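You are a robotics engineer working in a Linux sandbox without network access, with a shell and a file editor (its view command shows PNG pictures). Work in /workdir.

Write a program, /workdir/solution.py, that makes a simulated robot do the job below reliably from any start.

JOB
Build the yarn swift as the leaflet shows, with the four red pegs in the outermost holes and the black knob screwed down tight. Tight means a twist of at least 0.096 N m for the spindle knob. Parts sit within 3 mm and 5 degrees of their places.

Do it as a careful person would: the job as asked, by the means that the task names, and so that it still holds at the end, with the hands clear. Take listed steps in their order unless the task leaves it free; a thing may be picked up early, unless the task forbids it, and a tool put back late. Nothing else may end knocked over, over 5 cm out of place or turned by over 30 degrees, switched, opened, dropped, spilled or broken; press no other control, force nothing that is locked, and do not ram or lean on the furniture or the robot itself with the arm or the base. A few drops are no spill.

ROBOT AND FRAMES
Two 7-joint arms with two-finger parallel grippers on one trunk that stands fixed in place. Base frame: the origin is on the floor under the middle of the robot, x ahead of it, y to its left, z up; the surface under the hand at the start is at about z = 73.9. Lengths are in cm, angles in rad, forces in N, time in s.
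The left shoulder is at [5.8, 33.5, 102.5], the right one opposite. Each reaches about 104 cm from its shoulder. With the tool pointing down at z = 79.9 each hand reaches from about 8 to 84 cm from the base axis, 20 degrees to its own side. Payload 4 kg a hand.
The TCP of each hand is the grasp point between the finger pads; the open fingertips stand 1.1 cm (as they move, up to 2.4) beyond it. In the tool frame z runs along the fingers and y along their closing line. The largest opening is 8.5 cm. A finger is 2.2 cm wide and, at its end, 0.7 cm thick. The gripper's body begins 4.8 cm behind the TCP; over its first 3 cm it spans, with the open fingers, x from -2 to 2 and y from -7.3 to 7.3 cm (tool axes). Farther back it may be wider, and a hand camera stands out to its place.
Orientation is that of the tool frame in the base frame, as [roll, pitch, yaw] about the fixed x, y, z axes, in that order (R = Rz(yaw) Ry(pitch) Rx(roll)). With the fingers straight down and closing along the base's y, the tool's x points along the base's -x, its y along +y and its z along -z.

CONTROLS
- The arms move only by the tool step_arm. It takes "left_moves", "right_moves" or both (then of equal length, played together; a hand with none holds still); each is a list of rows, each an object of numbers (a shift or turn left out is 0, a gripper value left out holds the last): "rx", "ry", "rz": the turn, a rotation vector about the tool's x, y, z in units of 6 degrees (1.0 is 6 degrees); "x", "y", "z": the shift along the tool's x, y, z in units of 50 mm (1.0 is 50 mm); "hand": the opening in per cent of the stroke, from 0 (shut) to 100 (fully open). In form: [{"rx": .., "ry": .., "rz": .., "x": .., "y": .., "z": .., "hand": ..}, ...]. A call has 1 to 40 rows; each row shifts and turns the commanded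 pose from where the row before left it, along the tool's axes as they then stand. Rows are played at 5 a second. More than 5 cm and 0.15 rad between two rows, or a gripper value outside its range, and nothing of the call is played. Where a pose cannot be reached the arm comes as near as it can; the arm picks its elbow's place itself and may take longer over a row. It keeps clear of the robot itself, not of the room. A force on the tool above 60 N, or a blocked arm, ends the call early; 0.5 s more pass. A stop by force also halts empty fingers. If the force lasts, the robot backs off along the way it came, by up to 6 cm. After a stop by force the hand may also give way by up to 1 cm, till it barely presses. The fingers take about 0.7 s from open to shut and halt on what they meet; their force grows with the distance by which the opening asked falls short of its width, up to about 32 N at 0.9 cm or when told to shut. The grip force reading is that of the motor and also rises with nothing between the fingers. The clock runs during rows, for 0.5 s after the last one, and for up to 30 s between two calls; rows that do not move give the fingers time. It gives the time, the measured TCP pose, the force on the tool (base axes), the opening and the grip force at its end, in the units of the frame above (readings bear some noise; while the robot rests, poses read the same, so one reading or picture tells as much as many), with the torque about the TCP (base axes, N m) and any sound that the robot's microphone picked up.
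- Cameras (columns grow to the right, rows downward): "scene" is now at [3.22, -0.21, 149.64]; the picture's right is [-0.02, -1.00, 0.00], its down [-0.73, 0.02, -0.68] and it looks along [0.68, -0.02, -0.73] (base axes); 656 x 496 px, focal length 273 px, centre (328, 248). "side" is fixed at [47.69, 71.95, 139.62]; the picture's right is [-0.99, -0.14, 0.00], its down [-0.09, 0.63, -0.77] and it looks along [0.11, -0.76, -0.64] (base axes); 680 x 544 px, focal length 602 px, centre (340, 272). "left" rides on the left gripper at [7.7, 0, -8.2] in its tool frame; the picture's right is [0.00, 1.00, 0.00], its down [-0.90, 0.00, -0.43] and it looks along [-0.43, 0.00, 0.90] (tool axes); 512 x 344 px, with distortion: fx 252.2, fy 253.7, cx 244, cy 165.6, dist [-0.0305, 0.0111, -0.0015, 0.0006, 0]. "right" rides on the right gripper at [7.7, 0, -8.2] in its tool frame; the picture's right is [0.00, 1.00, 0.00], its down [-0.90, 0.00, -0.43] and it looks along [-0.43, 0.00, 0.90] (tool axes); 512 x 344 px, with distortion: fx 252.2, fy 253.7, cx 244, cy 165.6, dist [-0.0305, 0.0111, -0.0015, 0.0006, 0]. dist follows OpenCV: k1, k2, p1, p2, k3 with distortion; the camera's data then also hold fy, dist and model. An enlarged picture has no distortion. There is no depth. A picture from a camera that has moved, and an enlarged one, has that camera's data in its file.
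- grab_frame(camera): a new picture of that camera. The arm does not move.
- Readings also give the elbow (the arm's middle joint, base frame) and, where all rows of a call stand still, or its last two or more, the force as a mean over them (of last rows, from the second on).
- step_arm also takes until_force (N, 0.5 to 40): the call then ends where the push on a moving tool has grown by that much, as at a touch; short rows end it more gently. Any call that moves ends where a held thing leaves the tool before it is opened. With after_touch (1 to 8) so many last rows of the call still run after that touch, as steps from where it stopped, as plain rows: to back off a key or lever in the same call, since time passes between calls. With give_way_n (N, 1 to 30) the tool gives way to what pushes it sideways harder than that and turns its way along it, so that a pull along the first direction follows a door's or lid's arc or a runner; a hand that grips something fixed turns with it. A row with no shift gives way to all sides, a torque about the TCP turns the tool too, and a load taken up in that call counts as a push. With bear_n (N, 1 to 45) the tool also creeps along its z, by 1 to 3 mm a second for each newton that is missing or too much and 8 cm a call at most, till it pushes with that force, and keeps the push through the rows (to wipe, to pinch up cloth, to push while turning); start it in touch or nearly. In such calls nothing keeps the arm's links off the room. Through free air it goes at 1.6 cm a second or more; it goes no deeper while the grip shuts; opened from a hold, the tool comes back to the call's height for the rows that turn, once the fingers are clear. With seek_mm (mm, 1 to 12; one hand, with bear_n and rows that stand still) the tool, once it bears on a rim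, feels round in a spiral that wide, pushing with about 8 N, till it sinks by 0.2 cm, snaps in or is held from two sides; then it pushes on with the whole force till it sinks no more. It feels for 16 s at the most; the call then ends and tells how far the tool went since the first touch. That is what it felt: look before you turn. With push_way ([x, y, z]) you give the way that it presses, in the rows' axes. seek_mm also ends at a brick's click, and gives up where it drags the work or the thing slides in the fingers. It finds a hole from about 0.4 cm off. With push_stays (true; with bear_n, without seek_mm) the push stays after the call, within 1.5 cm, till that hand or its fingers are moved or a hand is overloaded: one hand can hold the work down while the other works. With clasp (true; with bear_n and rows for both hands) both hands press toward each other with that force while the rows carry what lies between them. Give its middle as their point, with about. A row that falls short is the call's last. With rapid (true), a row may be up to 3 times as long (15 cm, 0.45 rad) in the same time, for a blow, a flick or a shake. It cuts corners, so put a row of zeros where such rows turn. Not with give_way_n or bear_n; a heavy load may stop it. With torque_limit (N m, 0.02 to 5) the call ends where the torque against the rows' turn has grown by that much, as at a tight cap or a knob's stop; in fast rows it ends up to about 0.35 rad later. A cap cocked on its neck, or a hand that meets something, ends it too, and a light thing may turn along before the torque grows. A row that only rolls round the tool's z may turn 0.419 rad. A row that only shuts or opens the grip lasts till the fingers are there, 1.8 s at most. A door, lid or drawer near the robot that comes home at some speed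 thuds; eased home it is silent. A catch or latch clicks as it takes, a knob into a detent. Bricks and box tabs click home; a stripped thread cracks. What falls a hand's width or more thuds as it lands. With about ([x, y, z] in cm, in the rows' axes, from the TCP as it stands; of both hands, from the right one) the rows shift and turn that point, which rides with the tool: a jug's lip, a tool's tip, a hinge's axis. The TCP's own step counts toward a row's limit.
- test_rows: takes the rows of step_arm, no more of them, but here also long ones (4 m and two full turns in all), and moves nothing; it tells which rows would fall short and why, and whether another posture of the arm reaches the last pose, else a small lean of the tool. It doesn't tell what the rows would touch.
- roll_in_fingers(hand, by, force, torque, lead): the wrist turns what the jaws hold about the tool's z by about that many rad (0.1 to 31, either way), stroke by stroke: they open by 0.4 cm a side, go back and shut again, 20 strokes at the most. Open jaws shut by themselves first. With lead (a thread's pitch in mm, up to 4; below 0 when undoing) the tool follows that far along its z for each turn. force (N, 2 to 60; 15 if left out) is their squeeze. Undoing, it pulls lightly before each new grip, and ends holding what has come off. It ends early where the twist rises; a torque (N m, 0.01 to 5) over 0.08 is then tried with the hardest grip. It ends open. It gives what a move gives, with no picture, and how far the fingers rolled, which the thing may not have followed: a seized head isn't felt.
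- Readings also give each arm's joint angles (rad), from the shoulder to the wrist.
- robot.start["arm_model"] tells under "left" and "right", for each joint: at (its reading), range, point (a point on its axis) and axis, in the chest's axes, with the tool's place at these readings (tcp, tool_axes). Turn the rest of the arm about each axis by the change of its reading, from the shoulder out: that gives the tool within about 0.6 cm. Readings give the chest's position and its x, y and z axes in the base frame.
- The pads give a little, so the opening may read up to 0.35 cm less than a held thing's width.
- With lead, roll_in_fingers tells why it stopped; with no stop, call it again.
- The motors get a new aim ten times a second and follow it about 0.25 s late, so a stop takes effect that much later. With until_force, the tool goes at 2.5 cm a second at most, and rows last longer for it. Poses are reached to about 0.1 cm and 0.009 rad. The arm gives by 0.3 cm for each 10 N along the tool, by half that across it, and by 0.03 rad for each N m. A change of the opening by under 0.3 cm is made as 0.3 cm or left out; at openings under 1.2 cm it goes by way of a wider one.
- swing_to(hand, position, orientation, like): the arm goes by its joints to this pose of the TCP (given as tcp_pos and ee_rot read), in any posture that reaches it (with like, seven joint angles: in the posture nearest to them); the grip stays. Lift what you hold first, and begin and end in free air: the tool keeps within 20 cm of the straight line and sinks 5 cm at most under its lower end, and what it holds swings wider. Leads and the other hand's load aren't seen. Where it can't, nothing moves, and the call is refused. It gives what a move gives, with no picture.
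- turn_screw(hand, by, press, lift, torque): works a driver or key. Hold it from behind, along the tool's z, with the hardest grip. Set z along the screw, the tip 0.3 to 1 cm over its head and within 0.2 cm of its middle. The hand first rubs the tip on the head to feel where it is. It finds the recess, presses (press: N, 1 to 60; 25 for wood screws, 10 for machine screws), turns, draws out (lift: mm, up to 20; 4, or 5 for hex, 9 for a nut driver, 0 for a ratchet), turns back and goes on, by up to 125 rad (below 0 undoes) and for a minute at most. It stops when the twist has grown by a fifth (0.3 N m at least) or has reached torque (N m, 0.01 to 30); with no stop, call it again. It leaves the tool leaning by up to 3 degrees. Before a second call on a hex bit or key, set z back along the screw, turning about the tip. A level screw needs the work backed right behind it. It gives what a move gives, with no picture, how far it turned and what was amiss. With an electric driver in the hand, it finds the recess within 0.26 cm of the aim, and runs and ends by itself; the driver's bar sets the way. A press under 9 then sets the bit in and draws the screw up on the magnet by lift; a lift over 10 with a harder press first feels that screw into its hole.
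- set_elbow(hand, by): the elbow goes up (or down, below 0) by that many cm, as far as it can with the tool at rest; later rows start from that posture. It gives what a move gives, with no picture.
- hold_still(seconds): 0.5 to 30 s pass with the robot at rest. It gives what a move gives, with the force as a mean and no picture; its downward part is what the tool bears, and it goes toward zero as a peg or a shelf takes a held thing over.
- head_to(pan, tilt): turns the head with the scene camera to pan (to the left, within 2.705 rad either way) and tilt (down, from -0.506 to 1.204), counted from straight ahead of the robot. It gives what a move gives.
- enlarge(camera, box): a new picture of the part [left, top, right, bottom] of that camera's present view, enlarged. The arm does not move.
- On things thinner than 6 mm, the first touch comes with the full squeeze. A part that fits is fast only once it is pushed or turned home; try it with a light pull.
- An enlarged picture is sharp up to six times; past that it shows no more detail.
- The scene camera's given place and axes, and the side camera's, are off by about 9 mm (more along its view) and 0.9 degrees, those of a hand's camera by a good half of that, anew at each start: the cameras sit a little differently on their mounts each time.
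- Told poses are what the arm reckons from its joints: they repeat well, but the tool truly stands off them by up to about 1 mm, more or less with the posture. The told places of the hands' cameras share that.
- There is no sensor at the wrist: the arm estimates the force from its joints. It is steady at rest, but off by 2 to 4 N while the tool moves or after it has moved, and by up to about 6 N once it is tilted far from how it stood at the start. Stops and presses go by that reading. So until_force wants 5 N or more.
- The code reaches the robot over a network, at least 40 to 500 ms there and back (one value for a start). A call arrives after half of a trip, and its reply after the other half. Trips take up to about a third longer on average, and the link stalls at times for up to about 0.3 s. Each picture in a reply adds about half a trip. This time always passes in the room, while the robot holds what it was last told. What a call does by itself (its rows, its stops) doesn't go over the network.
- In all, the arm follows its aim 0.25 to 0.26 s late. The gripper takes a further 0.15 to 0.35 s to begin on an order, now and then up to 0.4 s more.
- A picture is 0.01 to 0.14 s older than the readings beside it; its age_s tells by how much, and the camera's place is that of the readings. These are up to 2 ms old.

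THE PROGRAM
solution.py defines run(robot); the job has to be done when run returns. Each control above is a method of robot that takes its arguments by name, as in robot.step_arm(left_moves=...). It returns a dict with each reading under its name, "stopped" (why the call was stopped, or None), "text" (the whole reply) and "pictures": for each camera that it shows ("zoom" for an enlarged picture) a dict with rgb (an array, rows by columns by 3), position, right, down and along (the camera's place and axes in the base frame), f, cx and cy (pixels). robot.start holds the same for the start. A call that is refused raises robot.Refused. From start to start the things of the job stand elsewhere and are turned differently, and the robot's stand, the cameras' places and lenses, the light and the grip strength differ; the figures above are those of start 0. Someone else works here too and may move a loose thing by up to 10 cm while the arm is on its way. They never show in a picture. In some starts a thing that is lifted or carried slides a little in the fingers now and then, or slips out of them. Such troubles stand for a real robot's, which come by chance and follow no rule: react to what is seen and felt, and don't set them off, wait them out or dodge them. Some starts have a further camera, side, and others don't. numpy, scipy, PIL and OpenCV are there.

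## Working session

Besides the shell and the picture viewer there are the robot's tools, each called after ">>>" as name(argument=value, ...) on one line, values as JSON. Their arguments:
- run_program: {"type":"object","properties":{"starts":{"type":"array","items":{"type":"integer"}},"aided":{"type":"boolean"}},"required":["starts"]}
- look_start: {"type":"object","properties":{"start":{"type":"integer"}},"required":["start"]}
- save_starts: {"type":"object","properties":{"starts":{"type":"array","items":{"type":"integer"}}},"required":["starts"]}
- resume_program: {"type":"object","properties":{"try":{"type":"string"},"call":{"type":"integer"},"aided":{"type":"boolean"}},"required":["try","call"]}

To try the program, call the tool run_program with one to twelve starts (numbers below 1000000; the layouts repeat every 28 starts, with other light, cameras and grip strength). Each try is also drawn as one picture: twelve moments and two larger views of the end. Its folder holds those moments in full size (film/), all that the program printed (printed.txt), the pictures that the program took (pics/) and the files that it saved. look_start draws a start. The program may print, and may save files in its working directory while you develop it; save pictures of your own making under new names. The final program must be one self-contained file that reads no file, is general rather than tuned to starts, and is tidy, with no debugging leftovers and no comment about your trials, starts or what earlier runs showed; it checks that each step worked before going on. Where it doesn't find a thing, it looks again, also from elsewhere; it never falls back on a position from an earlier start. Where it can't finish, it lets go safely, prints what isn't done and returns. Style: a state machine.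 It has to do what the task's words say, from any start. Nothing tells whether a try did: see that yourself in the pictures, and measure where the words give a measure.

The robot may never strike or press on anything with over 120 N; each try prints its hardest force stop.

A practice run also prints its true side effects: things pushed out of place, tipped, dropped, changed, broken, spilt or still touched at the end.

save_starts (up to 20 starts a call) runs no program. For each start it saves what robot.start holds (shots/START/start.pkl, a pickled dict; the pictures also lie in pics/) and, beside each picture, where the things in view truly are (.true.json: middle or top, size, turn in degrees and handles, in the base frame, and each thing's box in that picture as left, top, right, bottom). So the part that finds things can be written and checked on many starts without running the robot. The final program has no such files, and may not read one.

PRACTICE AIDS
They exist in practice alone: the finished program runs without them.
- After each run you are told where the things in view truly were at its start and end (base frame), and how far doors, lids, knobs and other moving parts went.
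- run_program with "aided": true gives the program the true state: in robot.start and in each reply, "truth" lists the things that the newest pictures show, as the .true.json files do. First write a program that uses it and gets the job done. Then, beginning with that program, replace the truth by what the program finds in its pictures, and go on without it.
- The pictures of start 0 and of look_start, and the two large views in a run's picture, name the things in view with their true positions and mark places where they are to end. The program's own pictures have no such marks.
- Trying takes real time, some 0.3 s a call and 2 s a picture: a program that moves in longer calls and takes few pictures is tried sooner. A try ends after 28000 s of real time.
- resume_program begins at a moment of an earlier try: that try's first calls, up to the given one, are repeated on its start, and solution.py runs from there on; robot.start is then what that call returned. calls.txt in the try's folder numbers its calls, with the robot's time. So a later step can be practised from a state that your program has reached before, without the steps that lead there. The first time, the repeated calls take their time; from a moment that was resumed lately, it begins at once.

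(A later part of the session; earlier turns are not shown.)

View /workdir/dev/m.png

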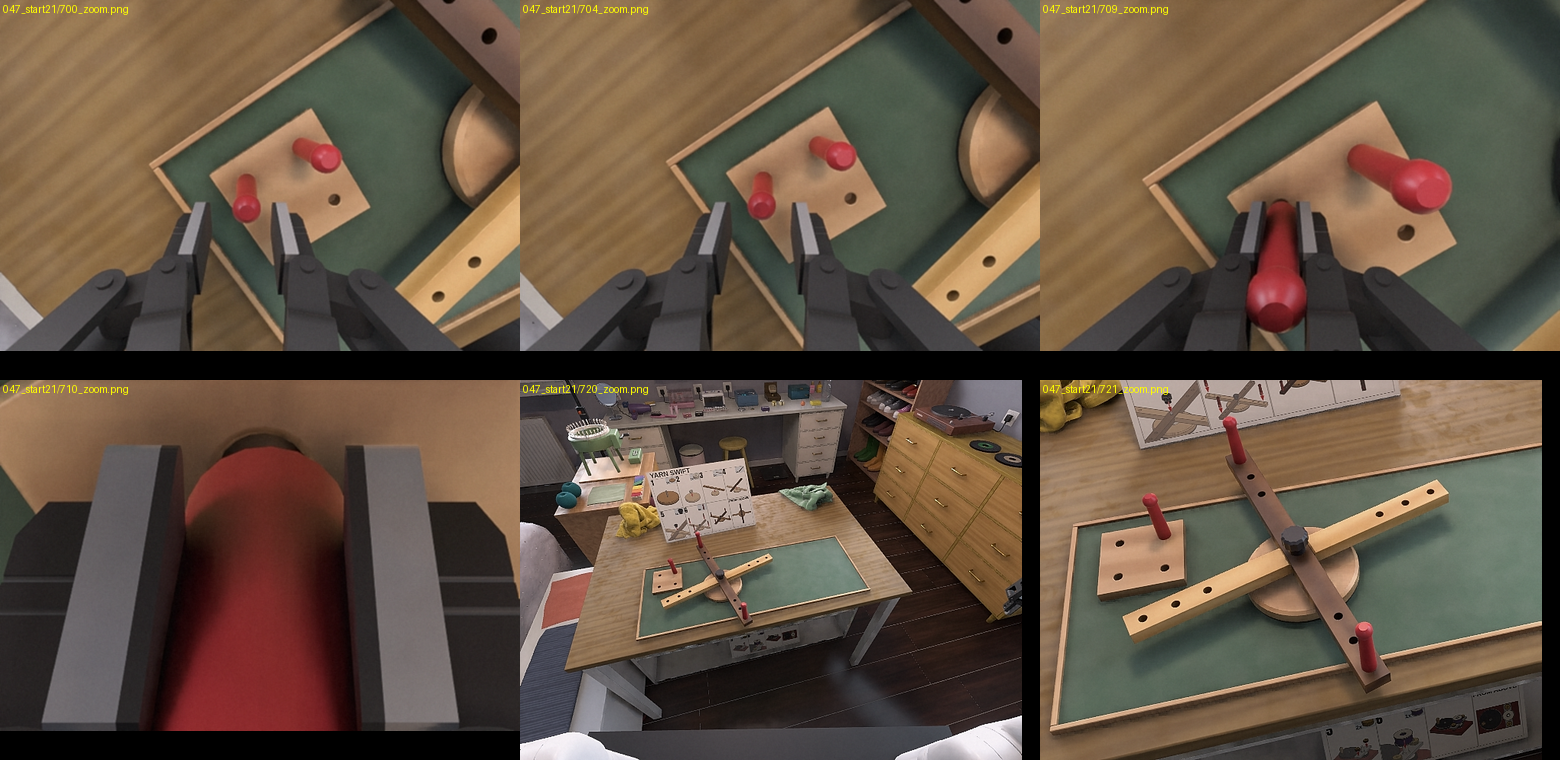

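>>> run_program(starts=[268,269,270,271,272,273,274,275,276,277,278,279])

```text
start 268: the program ran to its end; ended at 1226 s after 949 calls; force stops 0; side effects: none; picture: runs/048_start268/film.png
truly, at the start (base frame, cm): swift foot middle [63.0, 18.8, 78.3], turned -75.0 degrees; bearing collar middle [66.8, -16.5, 75.5], turned 149.0 degrees; pale swift arm middle [40.2, 32.8, 75.6], turned -75.0 degrees; dark swift arm middle [56.2, -3.0, 75.6], turned -75.0 degrees; red swift peg middle [51.8, 52.9, 79.4], turned -75.0 degrees; red swift peg middle [57.6, 54.4, 79.4], turned -75.0 degrees; red swift peg middle [53.3, 47.1, 79.4], turned -75.0 degrees; red swift peg middle [59.1, 48.7, 79.4], turned -75.0 degrees; spindle knob middle [71.6, -3.2, 76.2], turned 150.0 degrees; green project tray middle [57.2, 17.3, 75.1], turned -75.0 degrees
truly, at the end (base frame, cm): swift foot middle [62.9, 18.9, 78.3], turned -80.0 degrees; bearing collar middle [62.9, 18.8, 77.9], turned -155.0 degrees; pale swift arm middle [62.9, 18.9, 79.5], turned -40.0 degrees; dark swift arm middle [62.9, 19.0, 79.5], turned 50.0 degrees; red swift peg middle [75.6, 34.3, 83.6], turned -75.0 degrees; red swift peg middle [78.3, 6.2, 83.6], turned -75.0 degrees; red swift peg middle [50.3, 3.7, 83.6], turned -126.0 degrees; red swift peg middle [47.6, 31.6, 83.6], turned -77.0 degrees; spindle knob middle [62.9, 18.9, 82.1], turned -151.0 degrees
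fetch: the knob is not in the hand
The yarn swift is built.

start 269: the program ran to its end; ended at 1227 s after 770 calls; force stops 0; side effects: none; picture: runs/048_start269/film.png
truly, at the start (base frame, cm): swift foot middle [70.0, 20.1, 77.6], turned -76.0 degrees; bearing collar middle [70.8, -6.3, 74.9], turned -32.0 degrees; pale swift arm middle [48.4, 33.7, 75.0], turned -76.0 degrees; dark swift arm middle [62.8, -0.5, 75.0], turned -76.0 degrees; red swift peg middle [59.8, 52.4, 78.5], turned -76.0 degrees; red swift peg middle [65.3, 53.7, 78.5], turned -76.0 degrees; red swift peg middle [61.1, 46.9, 78.5], turned -76.0 degrees; red swift peg middle [66.6, 48.3, 78.5], turned -76.0 degrees; spindle knob middle [72.6, -15.8, 75.5], turned 80.0 degrees; green project tray middle [64.1, 18.7, 74.5], turned -76.0 degrees
truly, at the end (base frame, cm): swift foot middle [70.0, 20.1, 77.6], turned -87.0 degrees; bearing collar middle [69.9, 20.2, 77.1], turned -29.0 degrees; pale swift arm middle [69.9, 20.2, 78.7], turned -41.0 degrees; dark swift arm middle [70.0, 20.2, 78.7], turned 49.0 degrees; red swift peg middle [82.4, 34.3, 82.5], turned -77.0 degrees; red swift peg middle [84.1, 7.8, 82.6], turned -75.0 degrees; red swift peg middle [57.6, 6.1, 82.5], turned -127.0 degrees; red swift peg middle [55.8, 32.5, 82.6], turned -77.0 degrees; spindle knob middle [70.0, 20.1, 81.1], turned -136.0 degrees
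The yarn swift is built.

start 270: the program ran to its end; ended at 1052 s after 778 calls; force stops 0; side effects: none; picture: runs/048_start270/film.png
truly, at the start (base frame, cm): swift foot middle [70.6, 16.8, 77.3], turned -78.0 degrees; bearing collar middle [77.2, -4.8, 74.6], turned -54.0 degrees; pale swift arm middle [49.1, 31.2, 74.7], turned -78.0 degrees; dark swift arm middle [63.0, -3.9, 74.7], turned -78.0 degrees; red swift peg middle [61.2, 50.0, 78.3], turned -78.0 degrees; red swift peg middle [66.8, 51.2, 78.3], turned -78.0 degrees; red swift peg middle [62.4, 44.4, 78.3], turned -78.0 degrees; red swift peg middle [68.0, 45.6, 78.3], turned -78.0 degrees; spindle knob middle [80.7, -11.5, 75.2], turned -160.0 degrees
truly, at the end (base frame, cm): swift foot middle [70.6, 16.9, 77.3], turned -91.0 degrees; bearing collar middle [70.6, 16.9, 76.9], turned -62.0 degrees; pale swift arm middle [70.6, 16.9, 78.5], turned -43.0 degrees; dark swift arm middle [70.6, 16.8, 78.5], turned 47.0 degrees; red swift peg middle [83.7, 30.7, 82.4], turned -79.0 degrees; red swift peg middle [84.5, 3.8, 82.4], turned -78.0 degrees; red swift peg middle [57.5, 2.9, 82.4], turned -128.0 degrees; red swift peg middle [56.6, 30.0, 82.4], turned -78.0 degrees; spindle knob middle [70.6, 16.9, 80.9], turned -136.0 degrees
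The yarn swift is built.

start 271: the program ran to its end; ended at 1104 s after 945 calls; force stops 0; side effects: none; picture: runs/048_start271/film.png
truly, at the start (base frame, cm): swift foot middle [71.6, 10.6, 79.0], turned -81.0 degrees; bearing collar middle [80.5, -22.4, 76.1], turned -111.0 degrees; pale swift arm middle [50.5, 26.6, 76.2], turned -81.0 degrees; dark swift arm middle [62.8, -10.2, 76.2], turned -81.0 degrees; red swift peg middle [63.9, 45.2, 80.0], turned -81.0 degrees; red swift peg middle [69.8, 46.1, 80.0], turned -81.0 degrees; red swift peg middle [64.9, 39.4, 80.0], turned -81.0 degrees; red swift peg middle [70.7, 40.3, 80.0], turned -81.0 degrees; spindle knob middle [58.3, -14.4, 76.8], turned 78.0 degrees
truly, at the end (base frame, cm): swift foot middle [62.9, 21.3, 79.0], turned -101.0 degrees; bearing collar middle [62.9, 21.3, 78.5], turned -134.0 degrees; pale swift arm middle [62.9, 21.3, 80.2], turned -70.0 degrees; dark swift arm middle [62.9, 21.4, 80.1], turned 20.0 degrees; red swift peg middle [81.5, 28.0, 84.2], turned -81.0 degrees; red swift peg middle [69.5, 2.8, 84.2], turned -81.0 degrees; red swift peg middle [44.5, 14.8, 84.2], turned -81.0 degrees; red swift peg middle [56.3, 39.8, 84.2], turned -80.0 degrees; spindle knob middle [62.9, 21.3, 82.7], turned 36.0 degrees
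line_up: the collar is not in the hand
line_up: the pale is not in the hand
The yarn swift is built.

start 272: the program ran to its end; ended at 1161 s after 800 calls; force stops 0; side effects: none; picture: runs/048_start272/film.png
truly, at the start (base frame, cm): swift foot middle [72.8, 17.3, 77.6], turned -83.0 degrees; bearing collar middle [58.8, -11.7, 74.8], turned -66.0 degrees; pale swift arm middle [52.1, 34.2, 74.9], turned -83.0 degrees; dark swift arm middle [63.2, -3.4, 74.9], turned -83.0 degrees; red swift peg middle [66.3, 52.5, 78.6], turned -83.0 degrees; red swift peg middle [72.2, 53.3, 78.6], turned -83.0 degrees; red swift peg middle [67.0, 46.6, 78.6], turned -83.0 degrees; red swift peg middle [72.9, 47.4, 78.6], turned -83.0 degrees; spindle knob middle [81.8, -20.6, 75.5], turned -113.0 degrees
truly, at the end (base frame, cm): swift foot middle [64.0, 28.5, 77.6], turned -102.0 degrees; bearing collar middle [64.0, 28.4, 77.1], turned -82.0 degrees; pale swift arm middle [64.0, 28.4, 78.8], turned -62.0 degrees; dark swift arm middle [64.1, 28.5, 78.8], turned 28.0 degrees; red swift peg middle [46.6, 19.2, 82.9], turned -82.0 degrees; red swift peg middle [54.6, 46.0, 82.9], turned -82.0 degrees; red swift peg middle [81.6, 37.8, 82.9], turned -83.0 degrees; red swift peg middle [73.4, 10.9, 82.9], turned -142.0 degrees; spindle knob middle [64.0, 28.5, 81.4], turned -127.0 degrees
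The yarn swift is built.

start 273: the program ran to its end; ended at 685 s after 667 calls; force stops 0; side effects: none; picture: runs/048_start273/film.png
truly, at the start (base frame, cm): swift foot middle [72.7, 7.3, 77.3], turned -77.0 degrees; bearing collar middle [76.5, -28.0, 74.5], turned 129.0 degrees; pale swift arm middle [50.6, 21.6, 74.6], turned -77.0 degrees; dark swift arm middle [65.4, -13.9, 74.6], turned -77.0 degrees; red swift peg middle [62.6, 41.0, 78.3], turned -77.0 degrees; red swift peg middle [68.3, 42.4, 78.3], turned -77.0 degrees; red swift peg middle [63.9, 35.3, 78.3], turned -77.0 degrees; red swift peg middle [69.6, 36.7, 78.3], turned -77.0 degrees; spindle knob middle [73.2, -20.1, 75.2], turned 111.0 degrees; green project tray middle [66.9, 6.0, 74.2], turned -77.0 degrees
truly, at the end (base frame, cm): swift foot middle [63.1, 17.3, 77.3], turned -77.0 degrees; bearing collar middle [63.1, 17.4, 76.9], turned -172.0 degrees; pale swift arm middle [58.0, 11.4, 76.3], turned -34.0 degrees; dark swift arm middle [65.4, -14.0, 74.6], turned -76.0 degrees; red swift peg middle [62.6, 41.0, 78.3], turned -77.0 degrees; red swift peg middle [68.3, 42.4, 78.3], turned -77.0 degrees; red swift peg middle [63.9, 35.3, 78.3], turned -77.0 degrees; red swift peg middle [69.6, 36.7, 78.3], turned -77.0 degrees; spindle knob middle [73.2, -20.1, 75.2], turned 111.0 degrees
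line_up: the pale is not in the hand
verify: the pale is not seated
push: there is no way to bring the pale to its seat
push: there is no way to bring the pale to its seat
push: there is no way to bring the pale to its seat
push: there is no way to bring the pale to its seat
push: there is no way to bring the pale to its seat
push: there is no way to bring the pale to its seat
push: there is no way to bring the pale to its seat
push: there is no way to bring the pale to its seat
push: there is no way to bring the pale to its seat
push: there is no way to bring the pale to its seat
push: there is no way to bring the pale to its seat
push: there is no way to bring the pale to its seat
push: there is no way to bring the pale to its seat
push: there is no way to bring the pale to its seat
push: there is no way to bring the pale to its seat
push: there is no way to bring the pale to its seat
push: there is no way to bring the pale to its seat
push: there is no way to bring the pale to its seat
push: there is no way to bring the pale to its seat
push: there is no way to bring the pale to its seat
push: there is no way to bring the pale to its seat
push: there is no way to bring the pale to its seat
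push: there is no way to bring the pale to its seat
push: there is no way to bring the pale to its seat
Not done: seating the pale, seating the dark, seating the knob, seating the peg 1, seating the peg 2, seating the peg 3, seating the peg 4, tightening the knob

start 274: the program ran to its end; ended at 1080 s after 880 calls; force stops 0; side effects: none; picture: runs/048_start274/film.png
truly, at the start (base frame, cm): swift foot middle [61.7, -5.4, 77.5], turned -97.0 degrees; bearing collar middle [60.4, -34.5, 74.7], turned 164.0 degrees; pale swift arm middle [46.0, 15.7, 74.8], turned -97.0 degrees; dark swift arm middle [47.3, -22.7, 74.8], turned -97.0 degrees; red swift peg middle [64.0, 29.7, 78.5], turned -97.0 degrees; red swift peg middle [69.8, 28.9, 78.5], turned -97.0 degrees; red swift peg middle [63.3, 23.9, 78.5], turned -97.0 degrees; red swift peg middle [69.1, 23.1, 78.5], turned -97.0 degrees; spindle knob middle [53.0, -27.0, 75.4], turned 24.0 degrees; green project tray middle [55.7, -4.7, 74.4], turned -97.0 degrees
truly, at the end (base frame, cm): swift foot middle [61.6, -5.4, 77.5], turned -106.0 degrees; bearing collar middle [61.6, -5.5, 77.1], turned 160.0 degrees; pale swift arm middle [61.6, -5.4, 78.7], turned -60.0 degrees; dark swift arm middle [61.7, -5.4, 78.7], turned 30.0 degrees; red swift peg middle [44.8, -15.2, 82.7], turned -167.0 degrees; red swift peg middle [51.9, 11.5, 82.7], turned -97.0 degrees; red swift peg middle [78.5, 4.4, 82.7], turned -106.0 degrees; red swift peg middle [71.4, -22.4, 82.7], turned -97.0 degrees; spindle knob middle [61.6, -5.4, 81.2], turned -73.0 degrees
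The yarn swift is built.

start 275: the program ran to its end; ended at 1044 s after 785 calls; force stops 0; side effects: none; picture: runs/048_start275/film.png
truly, at the start (base frame, cm): swift foot middle [71.5, -13.0, 78.2], turned -101.0 degrees; bearing collar middle [68.8, -46.2, 75.5], turned 92.0 degrees; pale swift arm middle [55.2, 3.0, 75.6], turned -100.0 degrees; dark swift arm middle [56.2, -28.9, 75.6], turned -101.0 degrees; red swift peg middle [76.0, 21.0, 79.2], turned -101.0 degrees; red swift peg middle [81.6, 19.9, 79.2], turned -101.0 degrees; red swift peg middle [74.9, 15.4, 79.2], turned -101.0 degrees; red swift peg middle [80.5, 14.3, 79.2], turned -101.0 degrees; spindle knob middle [60.7, -43.9, 76.2], turned -115.0 degrees; green project tray middle [65.6, -11.8, 75.2], turned -101.0 degrees
truly, at the end (base frame, cm): swift foot middle [66.4, 5.0, 78.2], turned -107.0 degrees; bearing collar middle [66.5, 4.9, 77.8], turned 125.0 degrees; pale swift arm middle [66.4, 5.0, 79.4], turned -98.0 degrees; dark swift arm middle [66.3, 5.0, 79.4], turned 172.0 degrees; red swift peg middle [47.5, 7.5, 83.3], turned -112.0 degrees; red swift peg middle [63.9, -13.8, 83.3], turned -101.0 degrees; red swift peg middle [85.2, 2.4, 83.3], turned -122.0 degrees; red swift peg middle [69.0, 23.9, 83.3], turned -101.0 degrees; spindle knob middle [66.4, 5.0, 81.8], turned -137.0 degrees
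The yarn swift is built.

start 276: the program ran to its end; ended at 1076 s after 793 calls; force stops 0; side effects: none; picture: runs/048_start276/film.png
truly, at the start (base frame, cm): swift foot middle [62.8, 1.9, 78.5], turned -79.0 degrees; bearing collar middle [67.3, -19.7, 75.7], turned 52.0 degrees; pale swift arm middle [41.5, 16.9, 75.8], turned -79.0 degrees; dark swift arm middle [54.6, -18.8, 75.8], turned -79.0 degrees; red swift peg middle [54.1, 35.5, 79.5], turned -79.0 degrees; red swift peg middle [59.8, 36.6, 79.5], turned -79.0 degrees; red swift peg middle [55.2, 29.8, 79.5], turned -79.0 degrees; red swift peg middle [60.9, 30.9, 79.5], turned -79.0 degrees; spindle knob middle [69.6, -36.6, 76.4], turned 74.0 degrees; green project tray middle [56.9, 0.7, 75.4], turned -79.0 degrees
truly, at the end (base frame, cm): swift foot middle [62.8, 1.9, 78.5], turned -84.0 degrees; bearing collar middle [62.7, 1.9, 78.0], turned 58.0 degrees; pale swift arm middle [62.8, 1.9, 79.7], turned -49.0 degrees; dark swift arm middle [62.9, 1.9, 79.6], turned 41.0 degrees; red swift peg middle [77.5, 14.4, 83.6], turned -88.0 degrees; red swift peg middle [75.3, -12.7, 83.6], turned -80.0 degrees; red swift peg middle [48.3, -10.6, 83.6], turned -149.0 degrees; red swift peg middle [50.3, 16.6, 83.6], turned -79.0 degrees; spindle knob middle [62.8, 1.9, 82.1], turned -105.0 degrees
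The yarn swift is built.

start 277: the program ran to its end; ended at 1177 s after 798 calls; force stops 0; side effects: none; picture: runs/048_start277/film.png
truly, at the start (base frame, cm): swift foot middle [66.6, 16.3, 77.8], turned -77.0 degrees; bearing collar middle [69.9, -20.8, 75.0], turned -8.0 degrees; pale swift arm middle [44.5, 30.6, 75.1], turned -77.0 degrees; dark swift arm middle [59.3, -5.0, 75.1], turned -77.0 degrees; red swift peg middle [56.5, 49.9, 78.8], turned -77.0 degrees; red swift peg middle [62.2, 51.3, 78.8], turned -77.0 degrees; red swift peg middle [57.8, 44.2, 78.8], turned -77.0 degrees; red swift peg middle [63.5, 45.6, 78.8], turned -77.0 degrees; spindle knob middle [80.2, -26.1, 75.1], turned -21.0 degrees; green project tray middle [60.8, 14.9, 74.7], turned -77.0 degrees
truly, at the end (base frame, cm): swift foot middle [66.3, 16.4, 77.8], turned -86.0 degrees; bearing collar middle [66.3, 16.4, 77.4], turned 66.0 degrees; pale swift arm middle [66.4, 16.4, 79.0], turned -48.0 degrees; dark swift arm middle [66.4, 16.4, 79.0], turned 42.0 degrees; red swift peg middle [80.7, 29.5, 83.0], turned -88.0 degrees; red swift peg middle [79.6, 2.0, 83.0], turned -78.0 degrees; red swift peg middle [51.9, 3.2, 83.0], turned -127.0 degrees; red swift peg middle [53.2, 30.7, 83.0], turned -77.0 degrees; spindle knob middle [66.3, 16.4, 81.5], turned -72.0 degrees
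fetch: the knob is not in the hand
The yarn swift is built.

start 278: the program ran to its end; ended at 968 s after 770 calls; force stops 0; side effects: none; picture: runs/048_start278/film.png
truly, at the start (base frame, cm): swift foot middle [68.1, 5.9, 77.6], turned -81.0 degrees; bearing collar middle [76.7, -26.5, 74.8], turned 129.0 degrees; pale swift arm middle [47.6, 21.3, 74.9], turned -81.0 degrees; dark swift arm middle [59.2, -14.2, 74.9], turned -81.0 degrees; red swift peg middle [60.6, 39.2, 78.5], turned -81.0 degrees; red swift peg middle [66.2, 40.1, 78.5], turned -81.0 degrees; red swift peg middle [61.5, 33.6, 78.5], turned -81.0 degrees; red swift peg middle [67.1, 34.4, 78.5], turned -81.0 degrees; spindle knob middle [69.6, -26.6, 75.5], turned -175.0 degrees; green project tray middle [62.1, 4.9, 74.5], turned -81.0 degrees
truly, at the end (base frame, cm): swift foot middle [60.8, 15.4, 77.6], turned -99.0 degrees; bearing collar middle [60.9, 15.4, 77.1], turned 171.0 degrees; pale swift arm middle [60.9, 15.4, 78.7], turned -62.0 degrees; dark swift arm middle [60.8, 15.4, 78.7], turned 28.0 degrees; red swift peg middle [77.5, 24.4, 82.6], turned -81.0 degrees; red swift peg middle [69.7, -1.3, 82.6], turned -81.0 degrees; red swift peg middle [44.2, 6.4, 82.6], turned -141.0 degrees; red swift peg middle [52.0, 32.2, 82.6], turned -81.0 degrees; spindle knob middle [60.8, 15.4, 81.1], turned -46.0 degrees
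The yarn swift is built.

start 279: the program ran to its end; ended at 1328 s after 788 calls; force stops 0; side effects: none; picture: runs/048_start279/film.png
truly, at the start (base frame, cm): swift foot middle [70.1, 13.4, 79.0], turned -80.0 degrees; bearing collar middle [69.4, -17.9, 76.2], turned 154.0 degrees; pale swift arm middle [48.9, 28.9, 76.3], turned -80.0 degrees; dark swift arm middle [61.6, -7.4, 76.3], turned -80.0 degrees; red swift peg middle [61.9, 47.5, 80.0], turned -80.0 degrees; red swift peg middle [67.7, 48.5, 80.0], turned -80.0 degrees; red swift peg middle [63.0, 41.8, 80.0], turned -80.0 degrees; red swift peg middle [68.7, 42.8, 80.0], turned -80.0 degrees; spindle knob middle [73.5, -10.2, 76.9], turned 74.0 degrees; green project tray middle [64.2, 12.3, 75.8], turned -80.0 degrees
truly, at the end (base frame, cm): swift foot middle [62.7, 22.8, 79.0], turned -86.0 degrees; bearing collar middle [62.7, 22.7, 78.5], turned 156.0 degrees; pale swift arm middle [62.7, 22.8, 80.2], turned -51.0 degrees; dark swift arm middle [62.7, 22.8, 80.1], turned 39.0 degrees; red swift peg middle [47.5, 10.5, 84.1], turned -130.0 degrees; red swift peg middle [75.0, 7.6, 84.2], turned -81.0 degrees; red swift peg middle [77.8, 35.1, 84.1], turned -90.0 degrees; red swift peg middle [50.4, 37.9, 84.2], turned -80.0 degrees; spindle knob middle [62.7, 22.8, 82.7], turned -96.0 degrees
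The yarn swift is built.
```

View /workdir/runs/048_start273/film.png

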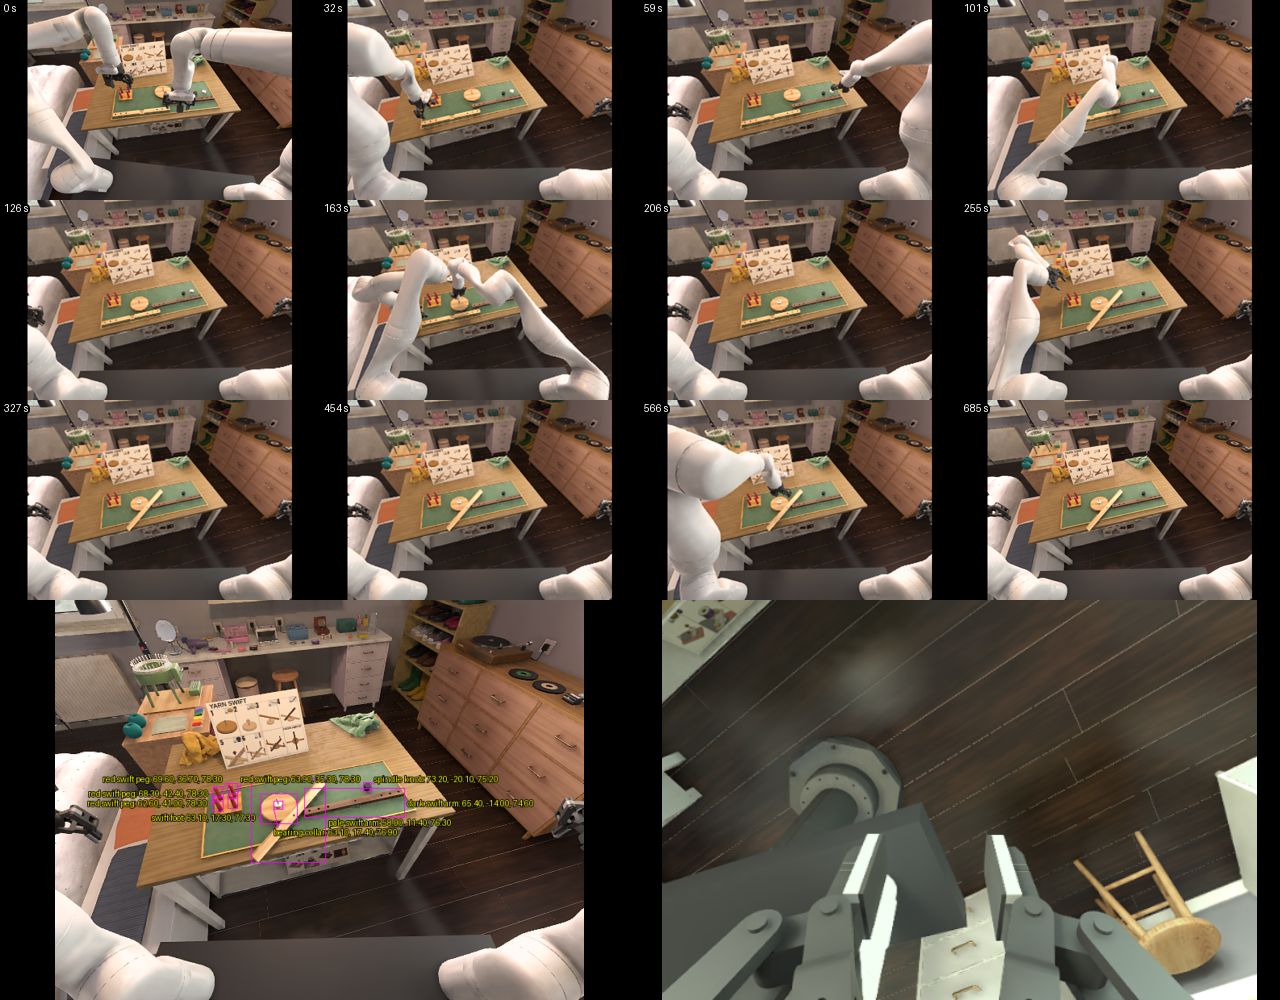

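```bash
cd /workdir; cat src/g_plan.py src/i_route.py; grep -n hold_still runs/048_start273/calls.txt | head -5
```

```text
# ---------------------------------------------------------------- planning

LEANS = np.array([0, -8, -15, -22, -28, -34]) * DEG
WIDE_LEANS = np.arange(-60, 41, 5) * DEG  # for a part that has fallen over


def may_lean(lean):
    return WIDE_LEANS[0] - 3 * DEG < lean < WIDE_LEANS[-1] + 3 * DEG


def opening_for(part):
    return GRIPS[part.kind][1] * part.scale + 1.5


class Planner:
    """Chooses how an arm takes a part and how it sets it down, among obstacles."""

    def __init__(self, obstacles, part, slide=0.0):
        self.obstacles, self.part, self.slide = obstacles, part, slide
        self.hand = gripper_skin(opening_for(part))

    def strain(self, arm, stance, coming_from):
        """The cost of a stance; infinite where it is out of reach or the open hand has no room."""
        if not (may_lean(stance.lean) and arm.reaches(stance)):
            return np.inf
        room = self.obstacles.room(carried(stance.tool, self.hand))
        easy_lean = -15 * DEG if self.part.kind == "peg" else 0
        return np.inf if room < (-0.1 if arm.load else 0.05) else (
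            ((stance.lean - easy_lean) / (20 * DEG)) ** 2 + 3 * max(0, 1.2 - room) ** 2
            + ((stance.heading - arm.inward(stance.place)) / (90 * DEG)) ** 2
            + 0.5 * min(abs(stance.heading - coming_from), 0.5) + 2 * (arm.bend(stance) < arm.LEAST_BEND))

    def grasp(self, arm, heading, lean, goal):
        """The stance that takes the part with the fingertips clear of the ground here and at the goal."""
        part, axes = self.part, tool_axes(heading, lean)
        height, width, bite = np.array(GRIPS[part.kind]) * part.scale
        if isinstance(part, Bar):  # an overturned one leaves the usual grip to the hand that takes it over
            side = np.sign(part.pose[:3, 0] @ level(heading)) * (-1 if part.overturned else 1)
            point = carried(part.pose, (side * (BAR_GRIP + self.slide), 0, height))
        else:
            point = carried(part.pose, (0, 0, height + self.slide))
        pads = point + np.outer((-0.5, 0.5), axes[:, 1]) * opening_for(part)
        depth = point[2] - max(part.shape[:, 2].min(), *self.obstacles.tray.floor(pads)) - 0.2
        last_lean = lean + part.tipped(heading) * goal.upright
        if depth < 0.1 + 0.45 * abs(np.sin(2 * lean)) or not may_lean(last_lean):
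            return None
        bite = min(bite, (depth - PAD * abs(np.sin(lean))) / np.cos(lean))
        if goal.upright:
            bite = min(bite, (height - 0.2 - PAD * abs(np.sin(last_lean))) / np.cos(last_lean))
        return arm.standing(point + axes[:, 2] * (bite - fingertip(width)), heading, lean)

    @staticmethod
    def placing(arm, load, goal, heading):
        """The stance near this heading in which the load comes to stand as the goal does."""
        def held(lean):
            return load.at(pose(axes=tool_axes(heading, lean)) @ load.pose)

        lean = nearest(held(0).tipped(heading) - goal.tipped(heading), 0)
        if isinstance(load, Bar):
            heading += nearest(goal.heading - held(lean).heading, 0, np.pi)
            return arm.standing(goal.middle - tool_axes(heading, lean) @ load.middle, heading, lean)
        return arm.standing(goal.place - tool_axes(heading, lean) @ load.place, heading, lean)

    def placings(self, arm, load, goal, coming_from):
        """The possible placings with their costs, the best first."""
        stances = (self.placing(arm, load, goal, heading) for heading in goal.headings())
        costs = ((self.strain(arm, stance, coming_from), stance) for stance in stances)
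        return cheapest(entry for entry in costs if entry[0] < np.inf)

    def transfers(self, arms, goal):
        """The possible ways to bring the part to the goal, as (cost, arm, grasp, placing), the best first."""
        found = []
        for arm, lean in itertools.product(arms, LEANS if self.part.axis[2] > 0.9 else WIDE_LEANS):
            grasps = filter(None, (self.grasp(arm, heading, lean, goal) for heading in self.part.headings()))
            costs = [(self.strain(arm, grasp, arm.stance.heading), grasp) for grasp in grasps]
            for cost, grasp in cheapest(costs)[:2]:
                if cost < np.inf:
                    load = self.part.at(seen_from(grasp.tool, self.part.pose))
                    cost += 0.5 * (length(arm.stance.place - grasp.place) > 20)
                    cost += 3 * (arm.sign * load.axis[1] < -0.7)  # a bar's holes had best face the other hand
                    found += [(cost + more, arm, grasp, placing)
                              for more, placing in self.placings(arm, load, goal, grasp.heading)[:1]]
        return cheapest(found)


def lookouts(arm, point, across, tray, things):
    """Stances from which the arm's camera sees a point from low down, best at right angles to `across`."""
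    lean, slope = 25 * DEG, 0.32
    obstacles, hand, sights = Obstacles(tray, things), gripper_skin(WIDE_OPEN), point + ring(1.5, 1.0, 12)
    found = []
    for heading, distance in itertools.product(np.arange(36) * 10 * DEG, range(36, 72, 7)):
        eye = point + distance * (slope * UP - level(heading))
        stance = arm.standing(eye - tool_axes(heading, lean) @ arm.mount[:3, 3], heading, lean)
        on_own_side = arm.sign * (eye - point)[1] > 8
        if on_own_side and arm.reaches(stance, 0) and obstacles.room(carried(stance.tool, hand)) > 3.5:
            hidden = np.any([thing.hides(eye, sights) for thing in things], axis=0).mean()
            found.append((4 * np.cos(heading - across) ** 2 + distance / 20 + 10 * hidden, stance))
    return [stance for _, stance in cheapest(found)]


def free_spots(obstacles, radius, cell):
    """Places on the mat with this much room round them."""
    spots = obstacles.tray.grid(-radius, cell).reshape(-1, 3)
    return spots[obstacles.beside(spots).min(1) > radius]


def best_cross(arms, tray, spot, scale, things):
    """The cost and heading of the best way for the pale arm to lie on a spindle at this spot."""
    loose = [thing for thing in things if thing.kind not in ("foot", "collar", "pale")]
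    beside_pale = Obstacles(tray, loose).beside
    beside_dark = Obstacles(tray, [thing for thing in loose if thing.kind != "dark"]).beside
    pegs = np.array([thing.place for thing in things if thing.kind == "peg"])
    pegger = min(arms, key=lambda arm: arm.span(pegs).sum())
    costs = {}
    for heading in np.arange(0, np.pi, 5 * DEG):
        ways = level(heading), level(heading + np.pi / 2)
        ends = np.array([[spot - way * scale * BAR_LENGTH / 2, spot + way * scale * BAR_LENGTH / 2] for way in ways])
        gaps = np.array([beside(line(*pair, 1.0)).min() for beside, pair in zip((beside_pale, beside_dark), ends)])
        holes = spot + (ends.reshape(4, 3) - spot) * 2 * HOLE_PLACES[-1] / BAR_LENGTH
        costs[heading] = (25 * np.sum(np.maximum(0, 5.5 - gaps) ** 2) + 1000 * (gaps.min() < 2.2)
                          + np.sum(np.maximum(0, pegger.span(holes) - 72) ** 2)
                          + np.sum(np.maximum(0, -tray.margin(holes)) ** 2))
    return min(zip(costs.values(), costs))


def best_spot(arms, tray, foot, things):
    """Where the foot should stand, so that every part can be brought there and the knob screwed from above."""
    def cost(spot):
        if min(arm.span(spot) for arm in arms) > 67:
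            return np.inf
        spans = [min(max(arm.span(spot), arm.span(thing.place)) for arm in arms)
                 for thing in things if thing.kind in ("collar", "knob", "dark")]
        moving = length((spot - foot.place)[:2])
        return (best_cross(arms, tray, spot, foot.scale, things)[0] + np.sum(np.maximum(0, np.array(spans) - 72) ** 2)
                + (moving > 0) * (250 + 5 * moving))

    spots = free_spots(Obstacles(tray, things), FOOT_RADIUS * foot.scale + 1.2, 1.5)
    return min([foot.place] * bool(foot.upright) + list(spots), key=cost, default=foot.place)


# ---------------------------------------------------------------- getting a part to its seat

class Push(NamedTuple):
    """A stroke of the shut fingertips against a part, with the scene as it is at each point of their path."""
    name: str
    path: list
    scenes: list

    def stroke(self, arms):
        """The best arm and stances for it, or None."""
        hand, found = gripper_skin(0), []
        obstacles = [self.scenes[0].obstacles()] + [scene.obstacles(self.name) for scene in self.scenes[1:]]
        for arm, quarter, lean in itertools.product(arms, range(4), WIDE_LEANS[::3]):
            inward = arm.inward(self.path[0])
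            heading = nearest(bearing(self.path[-1] - self.path[0]) + quarter * np.pi / 2, inward)
            to_tcp = UP * PAD * abs(np.sin(lean)) - tool_axes(heading, lean)[:, 2] * fingertip(0)
            stances, room = [Stance(point + to_tcp, heading, lean) for point in self.path], 1
            for things, stance in zip(obstacles, stances):
                room = min(room, things.room(carried(stance.tool, hand))) if room > 0 and arm.reaches(stance, 4) else 0
            found += [(2 * lean ** 2 + 0.1 * abs(heading - inward) - room, arm, stances)] * bool(room > 0)
        return next(((arm, stances) for _, arm, stances in cheapest(found)[:3]
                     if arm.can_pass(stances[0], stances[-1])), None)


class Route:
    """The ways in which a loose part can get to a goal: at once, by a stopover on the mat, or after a push."""

    def __init__(self, arms, scene, name, goal=None):
        self.arms, self.scene, self.name = arms, scene, name
        self.part, self.goal, self.obstacles = scene.loose[name], goal or scene.goal(name), scene.obstacles(name)
        self.cross = [scene.part(name) for name in ("pale", "dark") if name in scene.seated]

    def transfers(self, part, goal):
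        if (Obstacles(self.scene.tray, self.cross).ground(part.shape, 0.8) > part.shape[:, 2].max() + 0.5).any():
            return []
        found = (Planner(self.obstacles, part, slide).transfers(self.arms, goal)
                 for slide in (0, *SLIDES.get(part.kind, ()) * (part is self.part)))
        return next(filter(None, found), [])

    def cost(self):
        return min((way[0] for way in self.transfers(self.part, self.goal)), default=100 + self.crowding())

    def crowding(self):
        return np.sum(np.maximum(0, 8 - self.obstacles.beside(self.part.middle[None])) ** 2)

    def way(self, part=None, goal=None, skip=0):
        """The best arm and grasp for one carry, leaving `skip` of them till last, or None."""
        transfers = self.transfers(part or self.part, goal or self.goal)
        for _, arm, grasp, placing in (transfers[skip:] + transfers[:skip])[:8]:
            if arm.can_pass(grasp.shifted(UP * 7), grasp, placing.shifted(UP * 6), placing):
                return arm, grasp
        return None

    def stopover(self, tries=400):
        """Another place on the mat, and an attitude, by way of which two carries do it; or None."""
        spots = (spot for spot in self.scene.spots(self.name, (self.part.place + self.goal.place) / 2)
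                 if -0.3 < spot.axis[2] < self.part.axis[2] + 1.3 and length(spot.middle - self.part.middle) > 2)
        return next((spot for spot in itertools.islice(spots, tries if self.way(goal=self.part) else 0)
                     if self.transfers(spot, self.goal) and self.way(goal=spot) and self.way(part=spot)), None)

    def turns(self):
        """Pushes against the pale arm that turn the cross without its meeting anything."""
        if not self.cross:
            return
        scene, hub = self.scene, self.cross[0].place
        in_the_way = Obstacles(scene.tray, [part for part in scene.things("foot", *scene.seated)
                                            if part.shape[:, 2].max() > hub[2] - 0.3])
        cross = np.vstack([bar.shape for bar in self.cross]) - hub
        for sense, side, size in itertools.product((-1, 1), (0, np.pi), range(15, 121, 15)):
            angles = sense * np.arange(-10, size + 1, 5) * DEG
            if all(in_the_way.room(hub + cross @ turn(-UP * angle)) > 0.7 for angle in angles[3:]):
                beside_arm = scene.cross_heading + side + angles - sense * 17 * DEG
                yield Push("pale", [hub + 0.4 * UP + 10 * level(heading) for heading in beside_arm],
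                           [scene.after(angle * (angle * sense > 0)) for angle in angles])

    def shoves(self):
        """Pushes that slide a small part clear of whatever it lies against, or into reach."""
        scene, part, others = self.scene, self.part, self.scene.obstacles(self.name, *self.scene.seated)
        if not (part.kind in ("collar", "knob") or part.kind == "peg" and part.axis[2] < 0.9):
            return

        def freedom(place):
            return min(others.beside(place[None]).min(), max(74 - arm.span(place) for arm in self.arms))

        for heading, far in itertools.product(scene.tray.heading + np.arange(24) * 15 * DEG, (4, 7, 10)):
            way, stretches = level(heading), np.arange(-1.2, far + 1)
            parts = [part.moved(way * max(stretch, 0)) for stretch in stretches]
            rooms = [min(others.room(moved.shape), scene.tray.margin(moved.shape).min(), 0) for moved in parts]
            useful = min(rooms) > rooms[0] - 0.15 and freedom(parts[-1].middle) > min(freedom(part.middle) + 0.7, 4)
            across = np.cross(UP, way)
            for aside in (0, -1.3, 1.3) if useful else ():
                met = part.shape[abs((part.shape - part.middle) @ across - aside) < PAD + 0.4] - part.middle
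                path = part.middle + across * aside + np.outer(stretches + (met @ way).min() - 1.2, way)
                path[:, 2] = max(part.shape[:, 2].min(), scene.tray.floor(path[:, None] + ring(1.5, 0, 8)).max()) + 0.25
                yield Push(self.name, list(path), [scene.after(**{self.name: moved}) for moved in parts])

    def push(self, attempt):
        """A push that opens a way; else a shove, or a turn that makes room for one, differing with each attempt."""
        ranked = []
        for push in (*self.turns(), *self.shoves()):
            after = Route(self.arms, push.scenes[-1], self.name)
            ranked.append((after.crowding() + 0.3 * len(push.path) + 30 * (push.name == self.name), push, after))
        shoves, turns = [], []
        for _, push, after in cheapest(ranked):
            if push.stroke(self.arms):
                if after.way() or len(shoves + turns) < 12 and after.stopover(40):
                    return push
                (shoves if push.name == self.name else turns).append((push, after))
        helpful = ((push, after) for push, after in turns if any(shove.stroke(self.arms) for shove in after.shoves()))
        best = shoves[:3] or list(itertools.islice(helpful, 3)) or turns
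        if not best:
            raise Setback(f"there is no way to bring the {self.name} to its seat")
        return best[attempt % len(best)][0]
184:184 229.8 s hold_still
206:206 253.2 s hold_still
231:231 307.6 s hold_still
250:250 323.8 s hold_still
269:269 340.4 s hold_still
```

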